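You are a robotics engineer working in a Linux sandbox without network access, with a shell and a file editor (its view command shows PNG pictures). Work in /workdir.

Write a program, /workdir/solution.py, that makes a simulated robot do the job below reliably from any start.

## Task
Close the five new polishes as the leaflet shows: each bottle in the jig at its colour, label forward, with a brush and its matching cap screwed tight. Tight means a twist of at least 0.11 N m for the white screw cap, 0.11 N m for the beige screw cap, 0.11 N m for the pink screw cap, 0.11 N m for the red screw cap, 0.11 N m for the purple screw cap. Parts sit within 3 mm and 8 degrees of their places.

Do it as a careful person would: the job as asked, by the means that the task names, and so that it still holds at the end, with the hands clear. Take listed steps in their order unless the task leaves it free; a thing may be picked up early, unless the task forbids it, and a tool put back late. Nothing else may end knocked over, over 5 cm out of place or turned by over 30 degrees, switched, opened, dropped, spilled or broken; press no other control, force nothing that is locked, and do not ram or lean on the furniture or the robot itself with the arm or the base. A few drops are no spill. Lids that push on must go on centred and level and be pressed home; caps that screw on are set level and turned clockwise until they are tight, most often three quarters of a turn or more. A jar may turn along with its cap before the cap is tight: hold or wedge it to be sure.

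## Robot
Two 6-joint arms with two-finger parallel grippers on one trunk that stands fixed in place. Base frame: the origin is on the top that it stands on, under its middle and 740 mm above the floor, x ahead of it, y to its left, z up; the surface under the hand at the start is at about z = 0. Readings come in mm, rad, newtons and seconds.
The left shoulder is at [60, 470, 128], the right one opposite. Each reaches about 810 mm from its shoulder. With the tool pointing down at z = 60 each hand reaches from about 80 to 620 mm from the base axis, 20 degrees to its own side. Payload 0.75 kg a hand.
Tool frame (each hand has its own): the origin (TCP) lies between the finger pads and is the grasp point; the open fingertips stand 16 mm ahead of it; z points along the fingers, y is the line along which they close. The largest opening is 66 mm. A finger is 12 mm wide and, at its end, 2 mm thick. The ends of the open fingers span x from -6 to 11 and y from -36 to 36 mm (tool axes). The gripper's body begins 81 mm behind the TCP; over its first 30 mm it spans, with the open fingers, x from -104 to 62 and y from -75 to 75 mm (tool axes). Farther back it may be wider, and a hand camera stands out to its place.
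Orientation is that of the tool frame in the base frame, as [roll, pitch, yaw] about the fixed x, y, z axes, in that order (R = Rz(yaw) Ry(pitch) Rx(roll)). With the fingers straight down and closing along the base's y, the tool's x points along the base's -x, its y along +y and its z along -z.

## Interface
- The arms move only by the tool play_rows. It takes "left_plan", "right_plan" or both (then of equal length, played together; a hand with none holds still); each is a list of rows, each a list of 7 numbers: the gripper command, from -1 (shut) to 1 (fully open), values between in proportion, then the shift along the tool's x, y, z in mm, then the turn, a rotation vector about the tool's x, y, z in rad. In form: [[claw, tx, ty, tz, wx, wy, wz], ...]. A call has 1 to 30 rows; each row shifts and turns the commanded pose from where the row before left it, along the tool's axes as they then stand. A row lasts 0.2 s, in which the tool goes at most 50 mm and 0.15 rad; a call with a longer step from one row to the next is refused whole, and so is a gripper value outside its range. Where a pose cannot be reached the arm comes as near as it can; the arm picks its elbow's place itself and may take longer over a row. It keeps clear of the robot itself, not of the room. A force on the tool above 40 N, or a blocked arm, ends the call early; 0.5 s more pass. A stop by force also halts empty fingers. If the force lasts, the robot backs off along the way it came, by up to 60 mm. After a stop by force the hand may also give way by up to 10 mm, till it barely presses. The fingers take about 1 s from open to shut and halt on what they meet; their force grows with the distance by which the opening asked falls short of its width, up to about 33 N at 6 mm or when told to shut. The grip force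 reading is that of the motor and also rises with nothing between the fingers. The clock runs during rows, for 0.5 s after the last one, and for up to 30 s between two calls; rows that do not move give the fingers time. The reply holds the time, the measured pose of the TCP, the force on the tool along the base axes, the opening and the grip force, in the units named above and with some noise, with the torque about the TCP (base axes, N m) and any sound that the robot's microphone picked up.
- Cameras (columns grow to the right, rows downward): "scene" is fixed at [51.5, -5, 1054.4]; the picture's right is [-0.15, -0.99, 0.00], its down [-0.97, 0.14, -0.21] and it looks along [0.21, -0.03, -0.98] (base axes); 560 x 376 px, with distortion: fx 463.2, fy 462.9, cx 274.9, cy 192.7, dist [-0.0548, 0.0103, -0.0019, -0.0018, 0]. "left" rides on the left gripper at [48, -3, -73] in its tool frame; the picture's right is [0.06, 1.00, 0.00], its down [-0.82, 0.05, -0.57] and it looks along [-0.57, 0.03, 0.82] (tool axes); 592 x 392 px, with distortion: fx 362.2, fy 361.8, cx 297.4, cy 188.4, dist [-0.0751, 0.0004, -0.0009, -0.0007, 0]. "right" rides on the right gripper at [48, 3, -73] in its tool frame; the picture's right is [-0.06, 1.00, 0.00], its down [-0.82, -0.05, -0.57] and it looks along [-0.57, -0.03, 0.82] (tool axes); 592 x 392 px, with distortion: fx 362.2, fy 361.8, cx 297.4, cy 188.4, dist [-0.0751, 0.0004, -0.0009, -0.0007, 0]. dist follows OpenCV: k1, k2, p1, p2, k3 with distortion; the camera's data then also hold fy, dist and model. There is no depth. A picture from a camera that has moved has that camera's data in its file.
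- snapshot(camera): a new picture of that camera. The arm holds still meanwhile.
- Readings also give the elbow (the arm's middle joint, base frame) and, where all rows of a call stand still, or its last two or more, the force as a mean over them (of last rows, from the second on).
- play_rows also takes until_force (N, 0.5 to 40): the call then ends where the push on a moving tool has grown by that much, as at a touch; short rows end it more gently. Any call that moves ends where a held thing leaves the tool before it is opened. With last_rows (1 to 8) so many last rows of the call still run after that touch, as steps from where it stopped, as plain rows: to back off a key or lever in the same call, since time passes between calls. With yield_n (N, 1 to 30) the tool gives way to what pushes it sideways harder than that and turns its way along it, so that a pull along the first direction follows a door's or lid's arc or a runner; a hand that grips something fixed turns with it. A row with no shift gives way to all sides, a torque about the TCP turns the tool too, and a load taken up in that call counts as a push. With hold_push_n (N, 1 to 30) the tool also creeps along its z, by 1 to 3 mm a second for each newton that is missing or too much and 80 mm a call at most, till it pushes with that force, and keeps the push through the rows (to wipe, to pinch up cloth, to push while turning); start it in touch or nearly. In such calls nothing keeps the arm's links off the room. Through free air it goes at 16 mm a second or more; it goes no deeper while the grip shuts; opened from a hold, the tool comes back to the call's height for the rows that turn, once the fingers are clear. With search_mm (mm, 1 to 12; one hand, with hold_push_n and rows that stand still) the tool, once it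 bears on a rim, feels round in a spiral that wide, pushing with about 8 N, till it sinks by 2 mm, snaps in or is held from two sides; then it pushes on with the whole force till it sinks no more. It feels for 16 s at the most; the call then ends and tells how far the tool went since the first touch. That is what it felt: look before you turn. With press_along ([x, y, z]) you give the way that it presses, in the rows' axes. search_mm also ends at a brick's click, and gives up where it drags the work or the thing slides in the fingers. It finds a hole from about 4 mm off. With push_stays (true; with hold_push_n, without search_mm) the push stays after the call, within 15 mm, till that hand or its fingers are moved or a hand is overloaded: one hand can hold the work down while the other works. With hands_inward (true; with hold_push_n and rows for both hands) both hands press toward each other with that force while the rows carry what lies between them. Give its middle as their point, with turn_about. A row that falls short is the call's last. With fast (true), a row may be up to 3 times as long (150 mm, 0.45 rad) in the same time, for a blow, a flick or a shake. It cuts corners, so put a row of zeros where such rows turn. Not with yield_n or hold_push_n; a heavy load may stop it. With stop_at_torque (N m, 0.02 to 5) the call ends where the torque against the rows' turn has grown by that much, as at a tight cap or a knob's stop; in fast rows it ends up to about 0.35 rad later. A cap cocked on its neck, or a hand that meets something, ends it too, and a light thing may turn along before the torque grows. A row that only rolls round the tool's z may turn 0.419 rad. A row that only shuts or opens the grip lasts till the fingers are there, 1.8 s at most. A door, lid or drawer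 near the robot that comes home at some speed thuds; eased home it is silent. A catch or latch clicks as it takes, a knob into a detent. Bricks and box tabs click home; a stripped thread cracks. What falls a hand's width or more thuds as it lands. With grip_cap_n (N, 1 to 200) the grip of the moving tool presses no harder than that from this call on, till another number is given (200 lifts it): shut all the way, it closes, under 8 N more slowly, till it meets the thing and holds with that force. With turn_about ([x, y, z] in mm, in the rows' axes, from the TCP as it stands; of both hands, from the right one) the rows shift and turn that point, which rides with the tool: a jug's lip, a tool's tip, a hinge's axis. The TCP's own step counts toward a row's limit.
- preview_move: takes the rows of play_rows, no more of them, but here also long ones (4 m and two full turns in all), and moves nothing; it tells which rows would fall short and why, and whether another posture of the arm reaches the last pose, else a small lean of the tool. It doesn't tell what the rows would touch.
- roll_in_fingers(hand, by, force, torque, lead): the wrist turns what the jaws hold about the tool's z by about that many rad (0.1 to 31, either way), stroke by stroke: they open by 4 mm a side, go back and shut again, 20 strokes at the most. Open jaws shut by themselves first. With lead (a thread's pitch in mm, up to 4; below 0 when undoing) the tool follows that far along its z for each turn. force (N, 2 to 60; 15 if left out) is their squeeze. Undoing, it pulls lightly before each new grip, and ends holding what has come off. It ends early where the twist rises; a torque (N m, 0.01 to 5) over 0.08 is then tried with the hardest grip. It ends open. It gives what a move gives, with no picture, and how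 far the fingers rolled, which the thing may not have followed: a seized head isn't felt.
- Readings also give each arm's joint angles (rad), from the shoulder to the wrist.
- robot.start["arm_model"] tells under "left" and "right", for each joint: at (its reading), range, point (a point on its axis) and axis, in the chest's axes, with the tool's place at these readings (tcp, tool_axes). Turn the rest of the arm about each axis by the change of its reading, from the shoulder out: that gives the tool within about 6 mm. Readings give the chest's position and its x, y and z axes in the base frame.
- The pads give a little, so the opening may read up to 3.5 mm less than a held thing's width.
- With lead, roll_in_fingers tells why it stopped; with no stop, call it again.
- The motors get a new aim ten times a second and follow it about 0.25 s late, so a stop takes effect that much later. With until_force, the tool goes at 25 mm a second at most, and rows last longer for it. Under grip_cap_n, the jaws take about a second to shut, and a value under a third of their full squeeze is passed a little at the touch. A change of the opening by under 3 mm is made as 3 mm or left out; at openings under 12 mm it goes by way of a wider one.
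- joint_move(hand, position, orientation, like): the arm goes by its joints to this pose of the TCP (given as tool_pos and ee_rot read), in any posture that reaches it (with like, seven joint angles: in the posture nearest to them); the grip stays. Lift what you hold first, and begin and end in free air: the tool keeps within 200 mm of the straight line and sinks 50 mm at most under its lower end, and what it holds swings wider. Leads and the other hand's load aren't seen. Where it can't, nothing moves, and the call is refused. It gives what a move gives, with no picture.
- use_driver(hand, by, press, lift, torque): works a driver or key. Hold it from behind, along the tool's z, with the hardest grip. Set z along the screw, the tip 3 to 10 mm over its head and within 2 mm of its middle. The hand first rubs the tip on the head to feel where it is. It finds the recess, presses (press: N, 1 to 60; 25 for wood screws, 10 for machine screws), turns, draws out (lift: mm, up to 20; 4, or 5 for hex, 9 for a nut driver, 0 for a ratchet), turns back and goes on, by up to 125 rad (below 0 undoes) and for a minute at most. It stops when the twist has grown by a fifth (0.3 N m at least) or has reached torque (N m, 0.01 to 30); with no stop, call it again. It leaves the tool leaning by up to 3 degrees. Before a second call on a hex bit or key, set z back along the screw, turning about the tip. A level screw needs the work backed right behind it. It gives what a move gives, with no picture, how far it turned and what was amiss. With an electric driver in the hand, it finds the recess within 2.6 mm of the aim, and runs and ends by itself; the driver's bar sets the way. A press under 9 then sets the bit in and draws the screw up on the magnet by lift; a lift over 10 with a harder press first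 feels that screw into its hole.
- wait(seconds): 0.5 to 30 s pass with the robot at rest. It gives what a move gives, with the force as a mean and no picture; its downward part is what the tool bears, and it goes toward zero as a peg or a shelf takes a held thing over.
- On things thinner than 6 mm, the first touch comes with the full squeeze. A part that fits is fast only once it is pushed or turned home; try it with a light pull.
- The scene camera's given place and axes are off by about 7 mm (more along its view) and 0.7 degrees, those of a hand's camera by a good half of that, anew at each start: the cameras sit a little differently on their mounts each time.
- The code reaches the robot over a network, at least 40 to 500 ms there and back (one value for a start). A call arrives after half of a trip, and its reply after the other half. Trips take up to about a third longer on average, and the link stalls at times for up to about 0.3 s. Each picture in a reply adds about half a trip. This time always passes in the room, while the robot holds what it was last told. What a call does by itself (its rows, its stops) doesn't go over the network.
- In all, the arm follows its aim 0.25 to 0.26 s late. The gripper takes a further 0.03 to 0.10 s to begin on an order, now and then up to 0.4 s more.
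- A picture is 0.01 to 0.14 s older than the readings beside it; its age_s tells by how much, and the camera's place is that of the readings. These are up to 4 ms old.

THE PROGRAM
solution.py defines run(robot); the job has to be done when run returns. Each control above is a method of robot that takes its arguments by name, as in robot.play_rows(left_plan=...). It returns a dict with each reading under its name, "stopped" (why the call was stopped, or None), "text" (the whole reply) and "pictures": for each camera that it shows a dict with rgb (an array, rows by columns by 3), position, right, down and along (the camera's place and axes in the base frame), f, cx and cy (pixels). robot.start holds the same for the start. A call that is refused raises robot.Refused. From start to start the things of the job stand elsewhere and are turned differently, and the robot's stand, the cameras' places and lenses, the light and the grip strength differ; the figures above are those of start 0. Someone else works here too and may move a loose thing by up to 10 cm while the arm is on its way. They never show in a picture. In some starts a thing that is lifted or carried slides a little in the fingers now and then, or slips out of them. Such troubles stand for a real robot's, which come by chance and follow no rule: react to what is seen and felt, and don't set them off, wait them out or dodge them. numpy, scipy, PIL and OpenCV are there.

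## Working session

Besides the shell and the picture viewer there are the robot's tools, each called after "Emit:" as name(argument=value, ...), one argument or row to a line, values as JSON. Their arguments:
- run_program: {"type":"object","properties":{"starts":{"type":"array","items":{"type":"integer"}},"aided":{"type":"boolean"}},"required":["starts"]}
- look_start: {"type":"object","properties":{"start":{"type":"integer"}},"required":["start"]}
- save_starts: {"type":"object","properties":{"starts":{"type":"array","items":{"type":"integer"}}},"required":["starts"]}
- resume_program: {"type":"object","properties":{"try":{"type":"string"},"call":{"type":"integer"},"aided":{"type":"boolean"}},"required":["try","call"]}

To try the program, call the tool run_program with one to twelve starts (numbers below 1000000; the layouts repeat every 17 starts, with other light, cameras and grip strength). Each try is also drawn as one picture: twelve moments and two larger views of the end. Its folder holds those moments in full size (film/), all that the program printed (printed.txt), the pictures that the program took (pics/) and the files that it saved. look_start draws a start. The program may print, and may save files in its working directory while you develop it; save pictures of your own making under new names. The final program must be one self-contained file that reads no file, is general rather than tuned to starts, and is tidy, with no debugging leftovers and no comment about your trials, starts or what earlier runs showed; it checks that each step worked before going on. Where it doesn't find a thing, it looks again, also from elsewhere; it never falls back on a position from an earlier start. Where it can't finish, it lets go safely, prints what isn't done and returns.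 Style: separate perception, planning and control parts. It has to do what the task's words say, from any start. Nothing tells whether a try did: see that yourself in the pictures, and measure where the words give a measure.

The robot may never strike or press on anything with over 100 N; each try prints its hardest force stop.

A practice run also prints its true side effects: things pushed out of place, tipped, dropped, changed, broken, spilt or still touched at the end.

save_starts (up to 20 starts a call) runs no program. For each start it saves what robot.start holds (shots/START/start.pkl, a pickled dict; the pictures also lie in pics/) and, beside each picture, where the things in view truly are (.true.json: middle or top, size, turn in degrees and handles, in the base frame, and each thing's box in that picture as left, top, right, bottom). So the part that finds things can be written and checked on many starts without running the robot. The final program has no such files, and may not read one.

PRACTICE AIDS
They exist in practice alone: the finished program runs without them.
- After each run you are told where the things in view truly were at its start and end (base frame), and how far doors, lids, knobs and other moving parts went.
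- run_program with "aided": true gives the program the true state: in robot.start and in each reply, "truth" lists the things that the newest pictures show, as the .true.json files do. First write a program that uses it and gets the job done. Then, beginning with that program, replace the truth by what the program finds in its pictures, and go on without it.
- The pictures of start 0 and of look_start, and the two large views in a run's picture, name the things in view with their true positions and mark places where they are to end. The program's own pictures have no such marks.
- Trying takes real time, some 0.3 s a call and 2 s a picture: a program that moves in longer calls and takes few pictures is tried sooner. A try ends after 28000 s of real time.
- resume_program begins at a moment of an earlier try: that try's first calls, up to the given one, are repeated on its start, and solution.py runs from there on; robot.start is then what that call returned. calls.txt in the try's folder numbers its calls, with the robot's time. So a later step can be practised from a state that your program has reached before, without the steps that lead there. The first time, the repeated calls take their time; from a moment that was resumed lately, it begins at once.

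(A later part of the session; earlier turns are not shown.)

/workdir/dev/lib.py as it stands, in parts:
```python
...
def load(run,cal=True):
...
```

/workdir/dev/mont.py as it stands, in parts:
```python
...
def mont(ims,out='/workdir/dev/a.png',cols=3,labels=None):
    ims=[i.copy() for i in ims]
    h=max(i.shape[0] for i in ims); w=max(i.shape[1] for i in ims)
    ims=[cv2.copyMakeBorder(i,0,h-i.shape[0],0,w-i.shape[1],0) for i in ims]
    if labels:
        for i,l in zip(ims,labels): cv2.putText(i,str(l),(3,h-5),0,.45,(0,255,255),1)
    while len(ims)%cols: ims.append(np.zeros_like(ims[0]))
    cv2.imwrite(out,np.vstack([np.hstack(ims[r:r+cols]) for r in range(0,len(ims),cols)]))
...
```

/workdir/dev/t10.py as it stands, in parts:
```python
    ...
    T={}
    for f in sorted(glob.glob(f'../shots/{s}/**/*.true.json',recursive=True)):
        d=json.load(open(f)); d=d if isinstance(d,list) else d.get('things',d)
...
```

```bash
cd /workdir/dev; cat src/c_vision.py src/d_space.py src/f_arm.py
```

```text
# ======================================================================================================================
# Perception: pictures and edges
# ======================================================================================================================

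def camera_pose(picture):
    left, _, right = np.linalg.svd(np.column_stack([picture["right"], picture["down"], picture["along"]]))
    return make_pose(left @ right, picture["position"])


class View:
    """A picture of a hand camera, and the ways to measure in it."""

    DIRECTIONS = 8

    def __init__(self, picture, model, opening):
        self.picture, self.model, self.opening = picture, model, opening
        self.q = backward(model.hand, camera_pose(picture) @ inverse(model.mount))
        self.rgb = cv2.GaussianBlur(picture["rgb"].astype(np.float32) / 255, (0, 0), 0.6)
        self.lab = cv2.cvtColor(self.rgb, cv2.COLOR_RGB2Lab)
        self.edge_maps = {}
        self.update()

    def update(self):
        """Take the camera's place from the arm's latest calibration, and mask the fingers."""
        self.tool, self.pose = self.model.tool(self.q), self.model.camera(self.q)
        covered = np.zeros(self.rgb.shape[:2], np.uint8)
        for side in (-1, 1):
            sections = self.project(apply(self.tool, finger_points(self.opening, side)[:-2].reshape(-1, 3)))
            for pair in zip(sections.reshape(-1, 4, 2), sections.reshape(-1, 4, 2)[1:]):
                cv2.fillConvexPoly(covered, cv2.convexHull(np.vstack(pair).astype(np.int32)), 1)
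        dark = (self.lab[..., 0] < 0.5 * np.percentile(self.lab[..., 0], 85)).astype(np.uint8)
        self.free = 1 - cv2.dilate(dark & cv2.dilate(covered, np.ones((17, 17))) | cv2.erode(covered, np.ones((21, 21))),
                                   np.ones((5, 5)))

    def project(self, points):
        picture = self.picture
        local = (points - self.pose[:3, 3]) @ self.pose[:3, :3]
        x, y = (np.clip(local[..., i] / np.maximum(local[..., Z], 1), -1.5, 1.5) for i in (X, Y))
        k1, k2, p1, p2, k3 = picture["dist"]
        r = np.minimum(x * x + y * y, 2)
        radial = 1 + r * (k1 + r * (k2 + r * k3))
        return np.stack([picture["f"] * (x * radial + 2 * p1 * x * y + p2 * (r + 2 * x * x)) + picture["cx"],
                         picture["fy"] * (y * radial + p1 * (r + 2 * y * y) + 2 * p2 * x * y) + picture["cy"]], -1)

    def on_level(self, pixels, z):
        """Where the rays of these pixels meet the height z."""
        picture = self.picture
        matrix = np.array([[picture["f"], 0, picture["cx"]], [0, picture["fy"], picture["cy"]], [0, 0, 1]])
        flat = cv2.undistortPoints(np.reshape(pixels, (-1, 1, 2)).astype(float), matrix, np.array(picture["dist"], float))
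        rays = np.c_[flat[:, 0], np.ones(len(flat))] @ self.pose[:3, :3].T
        return self.pose[:3, 3] + rays * ((z - self.pose[Z, 3]) / np.minimum(rays[:, Z], -0.05))[:, None]

    def scale(self, points):
        """Pixels for each mm at these points."""
        return self.picture["f"] / np.maximum((points - self.pose[:3, 3]) @ self.pose[:3, Z], 1)

    @staticmethod
    def sample(image, pixels, mode=cv2.INTER_LINEAR):
        rows = pixels.reshape(len(pixels), -1, 2).astype(np.float32)
        return cv2.remap(image, rows, None, mode).reshape(pixels.shape[:-1] + image.shape[2:])

    def shows(self, points):
        """Which points lie in the picture, clear of the fingers."""
        return self.sample(self.free, self.project(points), cv2.INTER_NEAREST) > 0

    def nearest_edges(self, points, tangents, spread):
        """For edge samples: their pixels and normals, the way to the edges near them, their weight, and which show."""
        pixels = self.project(points)
        along = unit(self.project(points + 0.1 * tangents) - pixels)
        across = along[:, ::-1] * [-1, 1]
        reach = np.ceil(2.5 * spread + 2)
        steps = np.arange(-reach, reach + 0.01, 0.5)
        strip = (pixels[:, None, None] + steps[:, None, None] * across[:, None, None]
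                 + np.array([[-1.5], [0], [1.5]]) * along[:, None, None])
        profile = self.sample(self.lab, strip).mean(2)
        clear = self.sample(self.free, strip, cv2.INTER_NEAREST).min(2) > 0
        slope = np.linalg.norm((profile[:, 2:] - profile[:, :-2]) * [1, 1.3, 1.3], axis=2)
        before, peak, after = slope[:, :-2], slope[:, 1:-1], slope[:, 2:]
        offsets = steps[2:-2] + 0.25 * (before - after) / np.minimum(before - 2 * peak + after, -1e-6)
        shown = clear[:, len(steps) // 2]
        is_edge = (peak > before) & (peak >= after) & clear[:, :-4] & clear[:, 4:] & shown[:, None]
        weights = is_edge * (peak ** 2 / (peak ** 2 + 2.5 ** 2)) ** 2 * np.exp(-0.5 * np.minimum((offsets / spread) ** 2, 50))
        total = weights.sum(1)
        return pixels, across, (weights * offsets).sum(1) / (total + 1e-9), total / (total + 0.15), shown

    def edge_map(self, tolerance):
        """For each edge direction and pixel, how surely such an edge lies within the tolerance, less the clutter."""
        if tolerance not in self.edge_maps:
            gx, gy = (cv2.Sobel(self.lab, -1, *order, scale=1 / 8) for order in ((1, 0), (0, 1)))
            tensor = ((gx + 1j * gy) ** 2).sum(2)
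            strength = np.abs(tensor) / (np.abs(tensor) + 2.5 ** 2) * cv2.erode(self.free, np.ones((3, 3)))
            maps = []
            for k in range(self.DIRECTIONS):
                agree = np.maximum(np.cos(np.angle(-tensor) - 2 * np.pi * k / self.DIRECTIONS), 0) ** 2
                wide = cv2.dilate(cv2.blur((strength * agree).astype(np.float32), (2, 2)), np.ones((tolerance | 1,) * 2))
                maps.append(cv2.GaussianBlur(wide, (0, 0), tolerance / 3))
            maps = np.array(maps) - 0.7 * cv2.GaussianBlur(np.mean(maps, 0), (0, 0), 2 + tolerance)
            self.edge_maps[tolerance] = maps.astype(np.float16)
        return self.edge_maps[tolerance]


def edge_scores(views, outline, poses, tolerance, unseen=0.15):
    """How well each pose puts the outline on edges of the pictures: quick and coarse, for searching."""
    total, count = np.zeros(len(poses)), np.zeros(len(poses))
    for view in views:
        index, sample = np.nonzero(facing(outline, apply(inverse(poses), view.pose[:3, 3])[:, 0]))
        points = apply(poses, outline[:, POINT])[index, sample]
        pixels = view.project(points)
        along = view.project(apply(poses, outline[:, POINT] + outline[:, TANGENT])[index, sample]) - pixels
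        direction = np.round(bearing(along) / np.pi * View.DIRECTIONS).astype(int) % View.DIRECTIONS
        u, v = np.round(pixels).astype(int).T
        inside = (u >= 0) & (v >= 0) & (u < view.free.shape[1]) & (v < view.free.shape[0])
        u, v = u * inside, v * inside
        shown = inside & (view.free[v, u] > 0)
        total += np.bincount(index, shown * view.edge_map(tolerance)[direction, v, u], len(poses))
        count += np.bincount(index, shown, len(poses))
    return total / (count + unseen * len(outline))


def trust(spread, axes=np.eye(3)):
    """Information matrix of a guess, from its spreads along and (in degrees) about the given axes."""
    both = np.kron(np.eye(2), axes)
    return both @ np.diag(1 / np.r_[spread[:3], np.radians(spread[3:])] ** 2) @ both.T


@dataclass
class Fit:
    pose: np.ndarray
    information: np.ndarray     # what the pictures alone tell about the pose
    quality: float              # the share of the visible outline that lies on edges
    shown: float                # the share of the outline that is in view


def fit_outline(views, outline, guess, prior, spreads=(5, 3, 2, 1.3, 1)):
    """Move a guessed pose until the outline lies on the pictures' edges, looking ever more narrowly (in pixels)."""
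    pose = guess
    for spread in np.repeat(spreads, 3):
        information, pull, weights, facing_count = np.zeros((6, 6)), np.zeros(6), [np.zeros(0)], 1e-9
        for view in views:
            samples = outline[facing(outline, apply(inverse(pose), view.pose[:3, 3])[0])]
            if len(samples):
                points = apply(pose, samples[:, POINT])
                pixels, across, way, weight, shown = view.nearest_edges(points, samples[:, TANGENT] @ pose[:3, :3].T, spread)
                slide = np.stack([((view.project(points + 0.05 * e) - pixels) * across).sum(1) / 0.05 for e in np.eye(3)], 1)
                effect = np.c_[slide, np.cross(points - pose[:3, 3], slide)] / (2 * spread)
                information += (effect.T * weight) @ effect
                pull += (effect.T * weight) @ way / (2 * spread)
                weights.append(weight[shown])
                facing_count += len(samples)
        pose = nudge(pose, np.linalg.solve(information + prior, pull - prior @ gap(pose, guess)))
    weights = np.concatenate(weights)
    return Fit(pose, information, weights.sum() / (len(weights) + 1e-9), len(weights) / facing_count)


def blobs(view, mask, z, least, most):
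    """Middles, at the height z, of the mask's patches whose area in square mm lies within the bounds."""
    _, _, stats, middles = cv2.connectedComponentsWithStats(cv2.morphologyEx(mask.astype(np.uint8) & view.free,
                                                                             cv2.MORPH_OPEN, np.ones((3, 3))))
    points = view.on_level(middles, z)[1:]
    area = stats[1:, cv2.CC_STAT_AREA] / view.scale(points) ** 2
    return points[(area > least) & (area < most)]


def row_poses(points, places):
    """Level poses that put two neighbours in a row of places on two of the points."""
    pitch = np.linalg.norm(places[1] - places[0])
    return [shift(*(a + b)[:2] / 2) @ turn(Z, bearing(b - a)) @ shift(*-(p + q)[:2] / 2)
            for a, b in itertools.permutations(points, 2) if abs(np.linalg.norm(b - a) / pitch - 1) < 0.15
            for p, q in zip(places, places[1:])]


def redness(view):
    return view.lab[..., 1] - np.median(view.lab[..., 1][view.free > 0])


def find_jig(view, near=None, within=45.0):
    """The jig in one picture, by its row of coloured dots, trusting the camera's place only roughly."""
    guesses = row_poses(blobs(view, redness(view) > 5, DOTS[0, Z], 30, 260), DOTS)
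    if near is not None:
        guesses = [g for g in guesses if np.linalg.norm(apply(g, DOTS) - apply(near, DOTS), axis=1).max() < within] + [near]
    if not guesses:
        return None
    order = np.argsort(-edge_scores([view], JIG[::2], np.array(guesses), 7))
    fits = [fit_outline([view], JIG, guesses[i], trust([12, 12, 12, 3, 3, 4]), (7, 5, 3, 2, 1.3, 1)) for i in order[:3]]
    best = max(fits, key=lambda fit: fit.quality * (fit.shown + 1))
    return best if best.quality > 0.45 and best.shown > 0.3 else None


def calibrate(sightings, jig):
    """Set the arms' errors so that all sightings (view, jig in the camera's frame, information) agree; return the jig."""
    models = list({view.model: None for view, _, _ in sightings})
    size = len(ArmModel.SPREAD)
    jitter = np.diag([0.35, 0.35, 0.45, 0.002, 0.002, 0.002]) ** 2
    roots = np.array([np.linalg.cholesky(np.linalg.inv(np.linalg.inv(information + 1e-6 * np.eye(6)) + jitter)).T
                      for _, _, information in sightings])
    q, seen = np.array([view.q for view, _, _ in sightings]), np.array([local for _, local, _ in sightings])

    def level(x):
        return shift(*x[-3:-1]) @ turn(Z, x[-1] / 100)

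    def misfits(x):
        cameras = np.zeros_like(seen)
        for i, model in enumerate(models):
            model.set_errors(x[i * size:(i + 1) * size] * ArmModel.SPREAD)
            own = np.array([view.model is model for view, _, _ in sightings])
            cameras[own] = model.camera(q[own])
        return np.einsum("nij,nj->ni", roots, gap(cameras @ seen, level(x)))

    def residuals(x):
        misfit = misfits(x)
        softened = misfit / (1 + (misfit ** 2).sum(1, keepdims=True) / 25) ** 0.35
        return np.r_[softened.ravel(), x[:-3]]

    start = np.r_[np.concatenate([model.errors / ArmModel.SPREAD for model in models]), jig[:2, 3], 100 * bearing(jig[:3, X])]
    solution = least_squares(residuals, start, max_nfev=30).x
    return level(solution), np.linalg.norm(misfits(solution), axis=1)


# ======================================================================================================================
# Planning: room to move
# ======================================================================================================================

def spheres(radius, xs, ys, zs):
    return np.column_stack(grid(xs, ys, zs, [radius]))


def finger_points(opening, side, step=5.0):
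    """Points along the four long edges of one finger, in the tool frame, section by section."""
    zs = np.r_[np.arange(FINGER[0, 0], -10, -step), np.arange(-10, FINGER[-1, 0] - 1, -2 * step)]
    x0, x1, inner, outer = (np.interp(-zs, -FINGER[:, 0], FINGER[:, i]) for i in range(1, 5))
    return np.stack([np.c_[x, side * (opening / 2 + y), zs] for x in (x0, x1) for y in (inner, outer)], 1)


def hand_spheres(opening):
    """The gripper as spheres (x, y, z, radius) in the tool frame; the bulky parts carry a safety margin."""
    edges = np.vstack([finger_points(opening, side) for side in (-1, 1)])
    fingers = np.vstack([edges.reshape(-1, 3), ((edges[:, :2] + edges[:, 2:]) / 2).reshape(-1, 3)])
    return np.vstack([
        np.c_[fingers, np.clip(-0.06 * fingers[:, Z], 0, 3)],
        spheres(19, [-19, 13], np.linspace(-62, 62, 7), [-87]),                # rail
        spheres(14, [32, 48], [0], [-78]),                                     # camera
        spheres(16, [-96], [-14, 14], [-104, -118]),                           # box on the back of the hand
        spheres(18, [-74, -50], [-12, 12], [-120]),
        spheres(48, [0], [0], [-140, -170, -200])])                            # wrist


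def box(pose, size, centre=(0, 0, 0), rounding=0.0):
    """An obstacle: a box about a centre in the frame pose, its upright edges rounded."""
    return inverse(pose @ shift(*centre)), np.array(size) / 2 - [rounding, rounding, 0], rounding


def column(x, y, radius, height):
    return box(shift(x, y), (2 * radius, 2 * radius, 2 * height), rounding=radius)


def distance(points, obstacle):
    to_box, half, rounding = obstacle
    excess = np.abs(points @ to_box[:3, :3].T + to_box[:3, 3]) - half
    flat = np.hypot(np.maximum(excess[..., X], 0), np.maximum(excess[..., Y], 0))
    flat += np.minimum(np.maximum(excess[..., X], excess[..., Y]), 0) - rounding
    height = excess[..., Z]
    return np.hypot(np.maximum(flat, 0), np.maximum(height, 0)) + np.minimum(np.maximum(flat, height), 0)


def clearance(model, tools, body, obstacles, enough=20.0):
    """For each tool pose, the least distance of the body's spheres and the forearm from table and obstacles.

    It is negative for a pose that the arm cannot take.
    """
    q = model.joints(tools)
    result = np.full(len(tools), -99.0)
    reached = joint_room(q) > 0
    if reached.any():
        forearm = spheres(42, [0], [0], np.linspace(0, FOREARM - 40, 6))
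        points = np.concatenate([apply(tools[reached], body[:, :3]),
                                 apply(model.links(q[reached])[0], forearm[:, :3])], 1)
        radii = np.r_[body[:, 3], forearm[:, 3]]
        room = np.minimum((points[..., Z] - radii).min(1), enough)
        middle = points.mean(0)
        scatter = np.linalg.norm(points - middle, axis=2).max(0) + radii
        for obstacle in obstacles:
            near = distance(middle, obstacle) < scatter + enough
            if near.any():
                room = np.minimum(room, (distance(points[:, near], obstacle) - radii[near]).min(1))
        result[reached] = room
    return result


def line(start, goal, step):
    """Poses after start on the straight way to goal."""
    change = gap(goal, start)
    count = int(max(1, np.ceil(np.linalg.norm(change[:3]) / step), np.ceil(np.linalg.norm(change[3:]) / 0.1)))
    return np.array([nudge(start, change * (i + 1) / count) for i in range(count)])


def sweep(model, start, goal, step):
    """Poses after start on the way to goal along which every joint turns evenly."""
    a, b = model.joints(start), model.joints(goal)
    if np.isnan(a + b).any():
        return goal[None]
    fine = model.tool(np.linspace(a, b, 21))
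    change = gap(fine[1:], fine[:-1])
    pace = np.maximum(np.linalg.norm(change[:, :3], axis=1) / step, np.linalg.norm(change[:, 3:], axis=1) / 0.12)
    return model.tool(np.linspace(a, b, int(np.ceil(20 * pace.max() + 1e-6)) + 1)[1:])


def route(model, start, goal, body, obstacles, step=35.0):
    """A free way between two tool poses, as low and direct as it can be; None if there is none."""
    def lifted(pose, height, inward):
        back = inward * unit((SHOULDER[model.hand] - pose[:3, 3]) * [1, 1, 0])
        return shift(*back[:2], max(0.0, height - pose[Z, 3])) @ pose

    needed = min(10.0, clearance(model, np.array([start, goal]), body, obstacles).min() - 1)
    for inward, height in itertools.product((0, 50, 120), (0, 110, 140, 170, 210, 260)):
        def way(pace):
            first, second = lifted(start, height, inward), lifted(goal, height, inward)
            legs = [line(start, first, pace), sweep(model, first, second, pace), line(second, goal, pace)]
            ends = [start, first, second]
            return np.concatenate([leg for leg, end in zip(legs, ends) if not np.allclose(leg[-1], end)] or legs[:1])

        if clearance(model, way(10.0), body, obstacles).min() > max(needed, -20):
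            return way(step)
    return None


def viewpoints(model, target, headings, leans, ranges, row=-0.12):
    """Tool poses from which the camera sees the target from a distance, a little above the picture's middle."""
    heading, lean, far = grid(headings, leans, ranges)
    seen = apply(model.lens, far[:, None] * unit(np.array([0, row, 1.0])))
    return shift(*target) @ attitude(heading, lean) @ shift(*-seen.T)


# ======================================================================================================================
# Control: one arm
# ======================================================================================================================

class Setback(Exception):
    """A step did not go as planned; the job looks again and tries anew."""


class Arm:
    """Moves one hand to true poses, making up for the play in its joints."""

    SLACK = np.array([0.0022, 0.010, 0.006, 0.002, 0.002, 0.002])    # how far a joint trails its aim
    STIR = np.array([0.001, 0.004, 0.0025, 0.003, 0.004, 0.004])     # smaller steps are not worth a reversal

    def __init__(self, robot, hand):
        self.robot, self.hand, self.reply = robot, hand, robot.start
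        self.model = ArmModel(hand, inverse(self.read_pose()) @ camera_pose(robot.start["pictures"][hand]))
        self.aim = self.q
        self.width = self.opening

    def read_pose(self):
        axes = Rotation.from_euler("xyz", self.reply[self.hand + "_ee_rot"]).as_matrix()
        return make_pose(axes, self.reply[self.hand + "_tool_pos"])

    @property
    def q(self):
        return backward(self.hand, self.read_pose())

    @property
    def pose(self):
        return self.model.tool(self.q)

    @property
    def opening(self):
        return self.reply[self.hand + "_opening"]

    def play(self, steps, rest=0, **options):
        """Play rows (shift and turn in the tool's axes) and some still ones; return why they stopped, if they did."""
        claw = float(np.clip(self.width / 33 - 1, -1, 1))
        rows = [[claw, *map(float, step)] for step in list(steps) + [np.zeros(6)] * rest]
        for first in range(0, len(rows), 30):
            self.reply = self.robot.play_rows(**{self.hand + "_plan": rows[first:first + 30]}, **options)
            if self.reply["stopped"]:
                self.aim = self.q
                break
        return self.reply["stopped"]

    def follow(self, path, rest=1, free=True):
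        """Go through true tool poses. In free air, whatever error is left is taken for an offset of the joints."""
        before = self.q
        lag = self.aim - before
        aims = [self.aim]
        for q in self.model.joints(np.asarray(path)):
            if np.isnan(q).any():
                raise Setback("a pose is out of reach")
            moves = np.abs(q - before) > self.STIR
            lag = np.where(moves, np.sign(q - before) * self.SLACK, lag)
            before = np.where(moves, q, before)
            aims.append(q + lag)
        self.command(aims, rest)
        if free:
            self.aim = self.q + np.clip(self.aim - self.q, -self.SLACK, self.SLACK)

    def command(self, aims, rest):
        poses = forward(self.hand, np.array(aims))[1]
        steps = gap(inverse(poses[:-1]) @ poses[1:], np.eye(4))
        parts = np.ceil(np.maximum(np.linalg.norm(steps[:, :3], axis=1) / 49, np.linalg.norm(steps[:, 3:], axis=1) / 0.148))
        if parts.max() > 1:
            finer = [np.linspace(a, b, int(max(n, 1)) + 1)[1:] for a, b, n in zip(aims, aims[1:], parts)]
            return self.command([aims[0], *np.vstack(finer)], rest)
        self.aim = aims[-1]
        stopped = self.play(steps, rest)
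        if stopped:
            raise Setback(f"the {self.hand} arm was stopped: {stopped}")

    def jaws(self, width):
        self.width = width
        self.play([], rest=3)
```

```bash
cd /workdir/dev; cat devlog.py e6.py lib.py mont.py; cat t22.py
```

```text
import pickle as _pk, time as _tm
_LOG=[]; _OUT=open('out.txt','w')
np.set_printoptions(precision=2,suppress=True,linewidth=200)
def say(*a): print(f'[{len(_LOG)}]',*a,file=_OUT,flush=True)
class _Spy:
    def __init__(s,r): s.r=r; s.start=r.start; s.Refused=r.Refused; _LOG.append(('start',{},r.start))
    def __getattr__(s,n):
        f=getattr(s.r,n)
        def g(**k):
            r=f(**k); _LOG.append((n,k,r)); return r
        return g
_run=run
def run(robot):
    t=_tm.process_time()
    try: _run(_Spy(robot))
    finally:
        say('cpu',_tm.process_time()-t); _pk.dump(_LOG,open('log.pkl','wb'))

def camera_pose(picture):
    left, _, right = np.linalg.svd(np.column_stack([picture["right"], picture["down"], picture["along"]]))
    return make_pose(left @ right, picture["position"])
def run(robot):
    A={h:Arm(robot,h) for h in HANDS}; rad=np.radians
    fixed=[column(0,0,50,80),column(0,0,30,1000)]+[column(*SHOULDER[h][:2],115,90) for h in HANDS]
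    leaf=box(shift(400,0,0)@turn(Y,rad(36)),(200,700,340),(100,0,170))
    low=box(shift(),(1000,1200,140))
    obs=fixed+[leaf,low]; body=hand_spheres(66); truth={}
    def go(a,T):
        p=route(a.hand,a.pose,T,body,obs,step=42)
        if p is None: say('no route',a.hand,T[:3,3]); return False
        a.follow(p,rest=2); return True
    def snap(a,tag):
        r=robot.snapshot(camera=a.hand if a else 'scene'); r['tag']=tag
        for t in r['truth']: truth[t['name']+(str(t['centre']) if 'brush' in t['name'] else '')]=t
    def look(a,target,heads,leans,ranges,tag):
        V=viewpoints(a.model,target,heads,rad(leans),ranges)
        ok=(clearance(a.hand,V,body,obs)>12)&(joint_room(backward(a.hand,V))>.08)
        if not ok.any(): say('no view',a.hand,tag,target); return
        if go(a,V[np.argmax(ok)]): snap(a,tag)
    def park(a): go(a,shift(270,SHOULDER[a.hand][1]*.95,220)@attitude(0,0))
    for h in HANDS: park(A[h])
    snap(None,'scene')
    for h,s in (('left',1),('right',-1)):
        a=A[h]
        for x,y in ((330,400),(330,240),(330,80),(110,80),(110,240),(200,390)):
            t=np.array([x,s*y,0.]); out=bearing(t-SHOULDER[h])
            look(a,t,[out*.3,out],[-15,-5,5] if x>200 else [-30,-20,-10],[300],'survey')
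        park(a)
    J=truth['capping jig']; TJ=shift(*J['centre'][:2])@turn(Z,rad(J['yaw']))
    say([k for k in truth if 'leaf' in k or 'board' in k])
    if 'polish batch leaflet' in truth:
        t=truth['polish batch leaflet']; say(t); obs[-2]=box(shift(*t['centre'][:2])@turn(Z,rad(t['yaw']+90))@shift(-96)@turn(Y,rad(36)),(200,440,340),(100,0,170))
    for h,s in (('left',1),('right',-1)):
        a=A[h]
        for x,dh,lean,rg in ((-70,-70,-15,200),(70,-70,15,240),(0,-35,25,200),(0,0,-25,300),(-70,0,0,190),(70,10,-10,190),(0,35,25,260),(70,70,-15,200),(-70,70,15,220),(0,130,0,220)):
            t=apply(TJ,[x,0,24])[0]; out=bearing(t-SHOULDER[h])
            look(a,t,out+s*rad([dh,dh*.6]),[lean,lean*.5,0,15,30],[rg,rg+40],'cal')
        if h=='left':
            c=np.mean([t['centre'] for k,t in truth.items() if 'bottle' in k and 'board' not in k],0)
            for hd in (-170,-80,10,100): look(a,c,[rad(hd),rad(hd+15),rad(hd-15)],[0,10,-10],[200,230],'bottles')
            for k in ('square white bottle','square purple bottle','square beige bottle'):
                t=truth[k]; look(a,t['centre'],rad(t['yaw']+np.array([0,90,180,270])),[0],[165,180],'near')
        else:
            c=np.mean([t['centre'] for k,t in truth.items() if 'brush' in k],0)
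            look(a,c+[0,0,20],[rad(20)],[0],[200],'rack')
            for k,t in list(truth.items()):
                if 'screw' in k: look(a,t['centre'],rad(t['yaw']+np.array([90,-90,0,180])),[-20,0],[190,210],'near')
        park(a)
    snap(None,'scene')
import glob,pickle,os,sys,time
_src=''.join(open(f).read() for f in sorted(glob.glob('/workdir/dev/src/[a-z]_*.py')) if 'shapes0' not in f)
exec(compile(_src,'sol','exec'))
open('/tmp/sol','w').write(_src)
from mont import mont
np.set_printoptions(precision=2,suppress=True,linewidth=200)
RUNS=['012_start0','012_start15']+[f'013_start{s}' for s in (1,2,4,5,7,9,11,12,13,14,16)]
def rpose(r,h): return make_pose(Rotation.from_euler('xyz',r[h+'_ee_rot']).as_matrix(),r[h+'_tool_pos'])
def load(run,cal=True):
    L=pickle.load(open(f'/workdir/runs/{run}/log.pkl','rb')); s=L[0][2]
    M={h:ArmModel(h,inverse(rpose(s,h))@camera_pose(s['pictures'][h])) for h in HANDS}; V=[]; truth={}
    if cal and os.path.exists(f'/workdir/dev/cal/{run}.pkl'):
        for h,e in pickle.load(open(f'/workdir/dev/cal/{run}.pkl','rb')).items(): M[h].set_errors(e)
    for i,(n,k,r) in enumerate(L):
        if 'left_tool_pos' in r: last=r
        for t in r.get('truth',[]): truth[t['name']+(str(t['centre']) if 'brush' in t['name'] else '')]=t
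        if n=='snapshot':
            for h,p in r['pictures'].items():
                if h!='scene': v=View(p,M[h],last[h+'_opening']); v.tag=r.get('tag'); v.truth=r.get('truth'); v.call=i; V.append(v)
    return M,V,truth
def tpose(t,z=None): return shift(t['centre'][0],t['centre'][1],t['foot_top_z'][0] if z is None else z)@turn(Z,np.radians(t['yaw']))
def crop(v,p,half,size=260,outline=None,pose=None,gamma=1,col=(0,255,0)):
    c=v.project(np.array(p,float)); s=size/(2*half*v.scale(np.array(p,float)))
    A=np.array([[s,0,size/2-s*c[0]],[0,s,size/2-s*c[1]]]); im=cv2.warpAffine(v.picture['rgb'][...,::-1],A,(size,size),flags=cv2.INTER_CUBIC)
    if gamma!=1: im=(255*(im/255.)**gamma).astype(np.uint8)
    if outline is not None:
        S=outline[facing(outline,apply(inverse(pose),v.pose[:3,3])[0])]
        for u in v.project(apply(pose,S[:,POINT]))*s+A[:,2]: cv2.circle(im,tuple(np.round(u).astype(int)),0 if size<400 else 1,col,-1)
    return im
import cv2,numpy as np,sys,glob
def mont(ims,out='/workdir/dev/a.png',cols=3,labels=None):
    ims=[i.copy() for i in ims]
    h=max(i.shape[0] for i in ims); w=max(i.shape[1] for i in ims)
    ims=[cv2.copyMakeBorder(i,0,h-i.shape[0],0,w-i.shape[1],0) for i in ims]
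    if labels:
        for i,l in zip(ims,labels): cv2.putText(i,str(l),(3,h-5),0,.45,(0,255,255),1)
    while len(ims)%cols: ims.append(np.zeros_like(ims[0]))
    cv2.imwrite(out,np.vstack([np.hstack(ims[r:r+cols]) for r in range(0,len(ims),cols)]))
if __name__=='__main__':
    d=sys.argv[1]; fs=[glob.glob(f'/workdir/runs/{d}*/pics/{int(n):03d}_*.png')[0] for n in sys.argv[2:]]
    mont([cv2.imread(f) for f in fs],labels=[f.split('/')[-1] for f in fs],cols=3 if len(fs)>4 else 2)
from lib import *
rows=[]
def patch(v,P,U,W,y=-14.):
    uv=v.project(apply(P,np.c_[U.ravel(),0*U.ravel()+y,W.ravel()])).reshape(*U.shape,2); return v.sample(v.picture['rgb'][...,::-1].copy(),uv)
U,W=np.meshgrid(np.arange(-16,16,.5),np.arange(40,-2,-.5))
for run in ('013_start5','012_start15','013_start12','013_start14'):
    M,V,T=load(run); row=[]
    for k in ('white','purple','beige','red','pink'):
        t=T[f'square {k} bottle']; P=tpose(t); Vs=[v for v in V if v.shows(apply(P,np.vstack([rectangle(14,14,0),rectangle(12,12,51)]))).all()]
        P=fit_outline(sorted(Vs,key=lambda v:-v.scale(P[:3,3]))[:4],BOTTLE,P,trust([2,2,.5,.1,.1,2]),(2,1.3,1)).pose
        for f in range(4):
            F=P@turn(Z,f*np.pi/2); c=apply(F,[0,-14,20])[0]; sc=[unit(v.pose[:3,3]-c)@-F[:3,Y]*v.scale(c) for v in Vs]; v=Vs[np.argmax(sc)]
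            im=patch(v,F,U,W); cv2.putText(im,f'{max(sc):.1f}',(1,10),0,.35,(0,255,255)); row.append(im)
    rows.append(np.hstack(row))
U,W=np.meshgrid(np.arange(-16,16,.5),np.arange(16,-16,-.5))
for runs in (('013_start5','012_start15'),('013_start12','013_start1'),('013_start9','013_start11')):
  row=[]
  for run in runs:
    M,V,T=load(run)
    for k in ('white','purple','beige','red','pink'):
        t=T[f'{k} screw cap']; P=shift(*t['centre'])@turn(Z,np.radians(t['yaw']))
        for f in range(2):
            F=P@turn(Z,f*np.pi); c=apply(F,[0,-16,0])[0]; Vs=[v for v in V if v.shows(apply(F,rectangle(12,17,0))).all()]
            sc=[unit(v.pose[:3,3]-c)@-F[:3,Y]*v.scale(c) for v in Vs]; v=Vs[np.argmax(sc)]
            im=patch(v,F,U,W,-16); cv2.putText(im,f'{max(sc):.1f}',(1,10),0,.35,(0,255,255)); row.append(im)
  rows.append(np.hstack(row))
cv2.imwrite('a.png',cv2.resize(np.vstack(rows),None,fx=1.4,fy=1.4,interpolation=cv2.INTER_CUBIC))
```

View /workdir/start0/pics/000_scene.png

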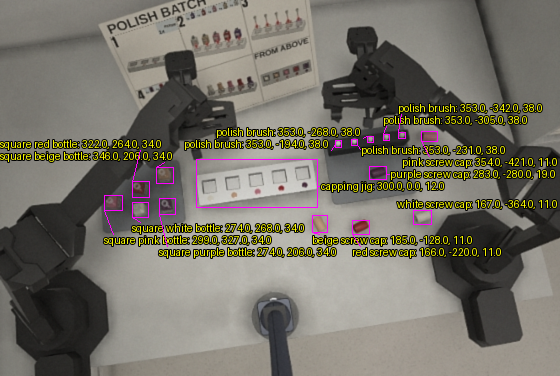

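```bash
cd /workdir/dev; cat > t23.py <<'E'
from lib import *
M,V,T=load('013_start5')
for k,t in T.items():
    if 'brush' not in k: print(k,{a:b for a,b in t.items() if a not in('name','box')})
for k,t in list(T.items()):
    if 'brush' in k: print(t); break
mont([v.picture['rgb'][...,::-1] for v in V if v.tag=='survey'],cols=3,labels=[i for i,v in enumerate(V) if v.tag=='survey'])
print([(i,v.tag) for i,v in enumerate(V)])
E
python t23.py; ls /workdir/shots | head -40; ls /workdir/runs
```

```text
capping jig {'centre': [300.0, 100.0, 12.0], 'size': [270.0, 72.0, 24.0], 'yaw': -90.0, 'tilt': 0, 'foot_top_z': [0.0, 24.0]}
square white bottle {'centre': [272.0, 367.0, 34.0], 'size': [28.0, 28.0, 51.0], 'yaw': -127.0, 'tilt': 0, 'foot_top_z': [8.0, 59.0]}
square beige bottle {'centre': [358.0, 322.0, 34.0], 'size': [28.0, 28.0, 51.0], 'yaw': 8.0, 'tilt': 0, 'foot_top_z': [8.0, 59.0]}
square pink bottle {'centre': [305.0, 431.0, 34.0], 'size': [28.0, 28.0, 51.0], 'yaw': 148.0, 'tilt': 0, 'foot_top_z': [8.0, 59.0]}
square red bottle {'centre': [357.0, 372.0, 34.0], 'size': [28.0, 28.0, 51.0], 'yaw': -93.0, 'tilt': 0, 'foot_top_z': [8.0, 59.0]}
square purple bottle {'centre': [282.0, 314.0, 34.0], 'size': [28.0, 28.0, 51.0], 'yaw': -93.0, 'tilt': 0, 'foot_top_z': [8.0, 59.0]}
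white screw cap {'centre': [178.0, -321.0, 11.0], 'size': [22.0, 22.0, 32.0], 'yaw': 63.0, 'tilt': 90, 'foot_top_z': [-3.0, 25.0]}
beige screw cap {'centre': [277.0, -99.0, 19.0], 'size': [22.0, 22.0, 32.0], 'yaw': -46.0, 'tilt': 90, 'foot_top_z': [8.0, 30.0]}
pink screw cap {'centre': [266.0, -250.0, 19.0], 'size': [22.0, 22.0, 32.0], 'yaw': -149.0, 'tilt': 90, 'foot_top_z': [8.0, 30.0]}
red screw cap {'centre': [87.0, -27.0, 11.0], 'size': [22.0, 22.0, 32.0], 'yaw': -109.0, 'tilt': 90, 'foot_top_z': [-4.0, 27.0]}
purple screw cap {'centre': [266.0, -172.0, 19.0], 'size': [22.0, 22.0, 32.0], 'yaw': 49.0, 'tilt': 90, 'foot_top_z': [8.0, 30.0]}
{'name': 'polish brush', 'centre': [353.0, -94.0, 38.0], 'size': [12.0, 12.0, 51.0], 'yaw': -90.0, 'tilt': 0, 'foot_top_z': [12.0, 63.0]}
[(0, 'survey'), (1, 'survey'), (2, 'survey'), (3, 'survey'), (4, 'survey'), (5, 'survey'), (6, 'survey'), (7, 'survey'), (8, 'survey'), (9, 'survey'), (10, 'survey'), (11, 'survey'), (12, 'cal'), (13, 'cal'), (14, 'cal'), (15, 'cal'), (16, 'cal'), (17, 'cal'), (18, 'cal'), (19, 'cal'), (20, 'cal'), (21, 'cal'), (22, 'bottles'), (23, 'bottles'), (24, 'bottles'), (25, 'bottles'), (26, 'near'), (27, 'near'), (28, 'near'), (29, 'cal'), (30, 'cal'), (31, 'cal'), (32, 'cal'), (33, 'cal'), (34, 'cal'), (35, 'cal'), (36, 'cal'), (37, 'cal'), (38, 'rack'), (39, 'near'), (40, 'near'), (41, 'near'), (42, 'near'), (43, 'near')]
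0
1
10
11
12
13
14
15
16
2
3
4
5
6
7
8
9
002_start1
003_start0
004_start0
004_start5
004_start9
005_start0
006_start0
007_start0
008_start0
009_start0
010_start0
011_start0
012_start0
012_start15
013_start1
013_start11
013_start12
013_start13
013_start14
013_start16
013_start2
013_start4
013_start5
013_start7
013_start9
```

View /workdir/dev/a.png

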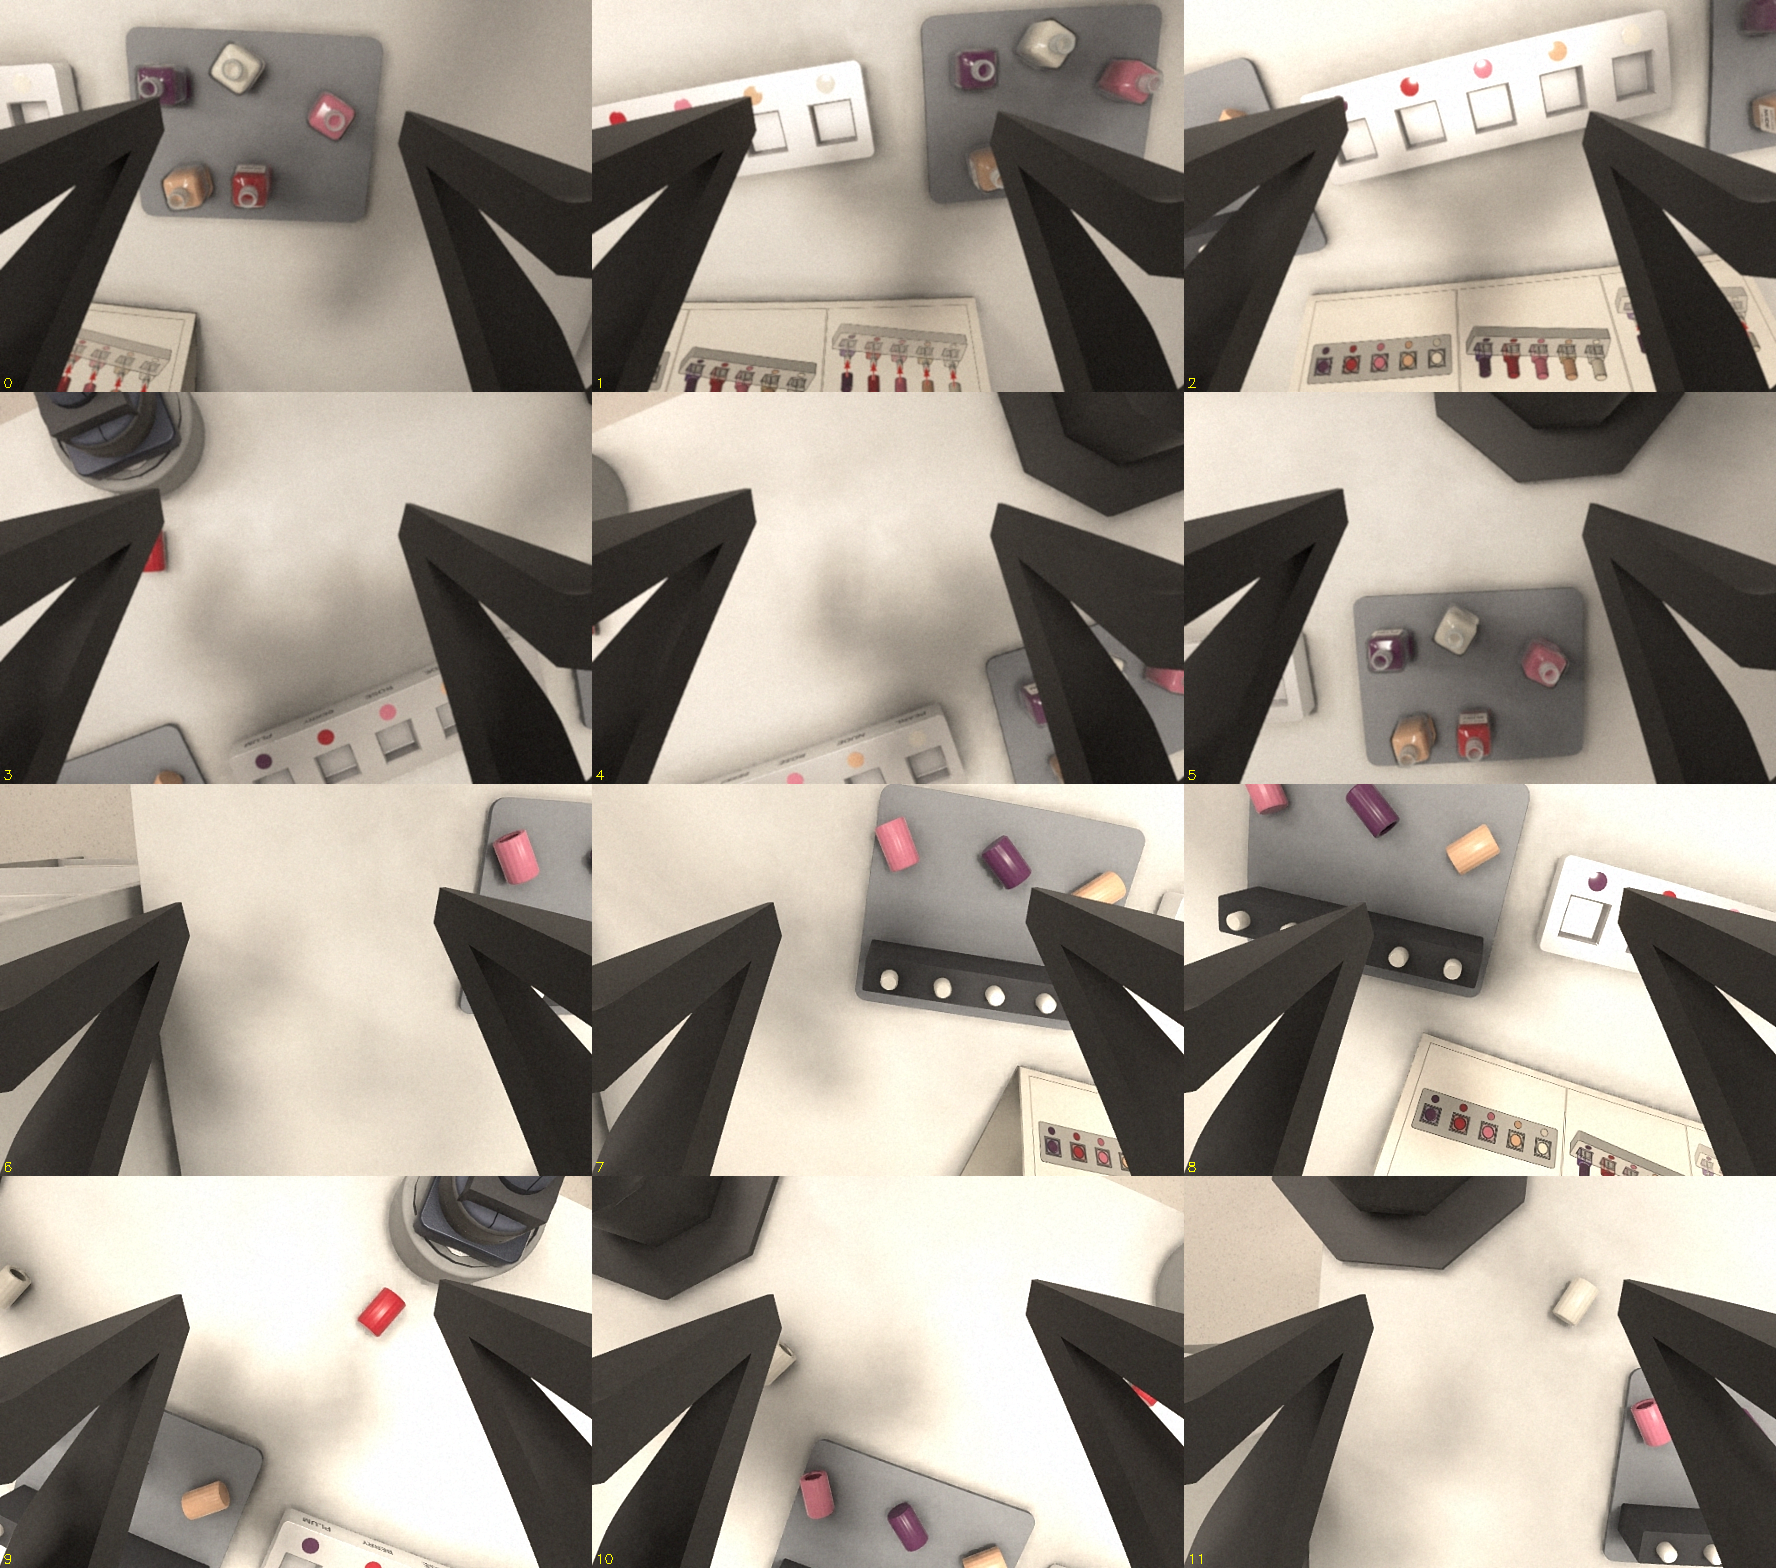

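```bash
cd /workdir/dev; cat > t24.py <<'E'
from lib import *
import json
ims=[]
for s in range(17):
    f=glob.glob(f'/workdir/shots/{s}/pics/*scene.png')[0]; ims.append(cv2.imread(f)[:330,40:540])
    T=json.load(open(f.replace('.png','.true.json')))
    T=T if isinstance(T,list) else list(T.values())[0]
    print(s,[(t['name'].replace('screw ','').replace('square ','').replace('polish ','').replace('capping ',''),int(t['centre'][0]),int(t['centre'][1]),int(t['centre'][2]),int(t['yaw']),t['tilt']) for t in T if 'bottle' not in t['name'] and 'brush' not in t['name']])
mont([cv2.resize(i,None,fx=.8,fy=.8,interpolation=cv2.INTER_AREA) for i in ims],out='b.png',cols=4,labels=range(17))
E
python t24.py
```

```text
Traceback (most recent call last):
  File "/workdir/dev/t24.py", line 8, in <module>
    print(s,[(t['name'].replace('screw ','').replace('square ','').replace('polish ','').replace('capping ',''),int(t['centre'][0]),int(t['centre'][1]),int(t['centre'][2]),int(t['yaw']),t['tilt']) for t in T if 'bottle' not in t['name'] and 'brush' not in t['name']])
                                                                                                                                                                                                              ^
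TypeError: 'float' object is not iterable
```

```bash
cd /workdir/dev; cat > t24.py <<'E'
from lib import *
import json
ims=[]
for s in range(17):
    f=glob.glob(f'/workdir/shots/{s}/pics/*scene.png')[0]; ims.append(cv2.imread(f)[:330,40:540])
    T=json.load(open(f.replace('.png','.true.json')))
    T=[v for v in T.values() if isinstance(v,list) and v and isinstance(v[0],dict)][0]
    print(s,' '.join('%s(%d,%d,%d y%d t%d)'%(t['name'].replace(' screw cap','').replace('square ','').replace('polish ','').replace('capping ',''),int(t['centre'][0]),int(t['centre'][1]),int(t['centre'][2]),int(t['yaw']),t['tilt']) for t in T if 'bottle' not in t['name'] and 'brush' not in t['name']))
mont([cv2.resize(i,None,fx=.8,fy=.8,interpolation=cv2.INTER_AREA) for i in ims],out='b.png',cols=4,labels=range(17))
E
python t24.py
```

```text
0 jig(300,0,12 y-90 t0) white(167,-364,11 y11 t90) beige(185,-128,11 y110 t90) pink(354,-421,11 y170 t90) red(166,-220,11 y17 t90) purple(283,-280,19 y10 t90)
1 jig(300,0,12 y-90 t0) white(195,-306,11 y-176 t90) beige(214,-179,16 y169 t110) pink(187,-362,11 y-67 t90) red(276,-178,19 y51 t90) purple(305,-232,19 y-74 t90)
2 jig(250,50,12 y-90 t0) white(195,-240,19 y-80 t90) beige(124,-99,11 y166 t90) pink(195,-386,11 y-122 t90) red(180,-173,19 y-135 t90) purple(272,-224,19 y-86 t90)
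3 jig(250,50,12 y-90 t0) white(191,-243,19 y75 t90) beige(233,-127,19 y147 t90) pink(202,-389,11 y-124 t90) red(86,-78,11 y-39 t90) purple(220,-200,19 y-121 t90)
4 jig(217,18,12 y9 t0) white(37,-104,11 y177 t90) beige(216,-133,19 y-53 t90) pink(180,-305,19 y49 t90) red(73,-130,11 y176 t90) purple(240,-218,24 y-90 t0)
5 jig(300,100,12 y-90 t0) white(178,-321,11 y63 t90) beige(277,-99,19 y-46 t90) pink(266,-250,19 y-149 t90) red(87,-27,11 y-109 t90) purple(266,-172,19 y49 t90)
6 jig(300,100,12 y-90 t0) white(278,-319,11 y-40 t90) beige(102,1,11 y133 t90) pink(129,-242,11 y114 t90) red(236,-127,19 y134 t90) purple(265,-193,19 y20 t90)
7 jig(250,100,12 y-90 t0) white(150,-199,11 y173 t90) beige(150,-49,11 y-162 t90) pink(92,-268,11 y-154 t90) red(49,-63,11 y-130 t90) purple(259,-114,19 y169 t90)
8 jig(250,50,12 y-90 t0) white(208,-258,24 y-90 t0) beige(52,-88,11 y-92 t90) pink(227,-374,11 y132 t90) red(126,-172,11 y-151 t90) purple(266,-205,19 y115 t90)
9 jig(324,-8,12 y116 t0) white(180,-401,11 y-141 t90) beige(130,-178,11 y-83 t90) pink(314,-422,11 y93 t90) red(211,-246,15 y148 t105) purple(267,-287,19 y15 t90)
10 jig(250,50,12 y-90 t0) white(213,-326,19 y-152 t90) beige(242,-152,24 y-88 t0) pink(157,-246,11 y142 t90) red(136,-77,11 y99 t90) purple(266,-214,19 y9 t90)
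11 jig(300,-50,12 y-90 t0) white(285,-385,19 y152 t90) beige(161,-175,11 y134 t90) pink(163,-388,11 y1 t90) red(264,-247,19 y-20 t90) purple(306,-301,19 y-27 t90)
12 jig(277,39,12 y19 t0) white(236,-239,19 y-134 t90) beige(196,-67,11 y139 t90) pink(150,-324,11 y-8 t90) red(193,-151,11 y168 t90) purple(319,-213,19 y49 t90)
13 jig(275,51,12 y83 t0) white(186,-284,19 y42 t90) beige(148,-220,11 y-118 t90) pink(133,-339,11 y55 t90) red(221,-137,19 y-7 t90) purple(240,-218,24 y-90 t0)
14 jig(200,0,12 y-90 t0) white(291,-405,11 y-48 t90) beige(160,-184,24 y-97 t0) pink(216,-422,11 y51 t90) red(124,-216,24 y-97 t0) purple(166,-319,19 y-118 t90)
15 jig(235,56,12 y-150 t0) white(165,-235,16 y155 t110) beige(157,-100,11 y149 t90) red(271,-65,11 y-11 t90) purple(254,-181,19 y-49 t90) batch leaflet(502,-2,133 y-84 t0)
16 jig(224,70,12 y-70 t0) white(195,-272,19 y134 t90) beige(290,-83,11 y-13 t90) pink(135,-323,11 y-35 t90) red(99,-102,11 y131 t90) purple(270,-220,19 y109 t90)
```

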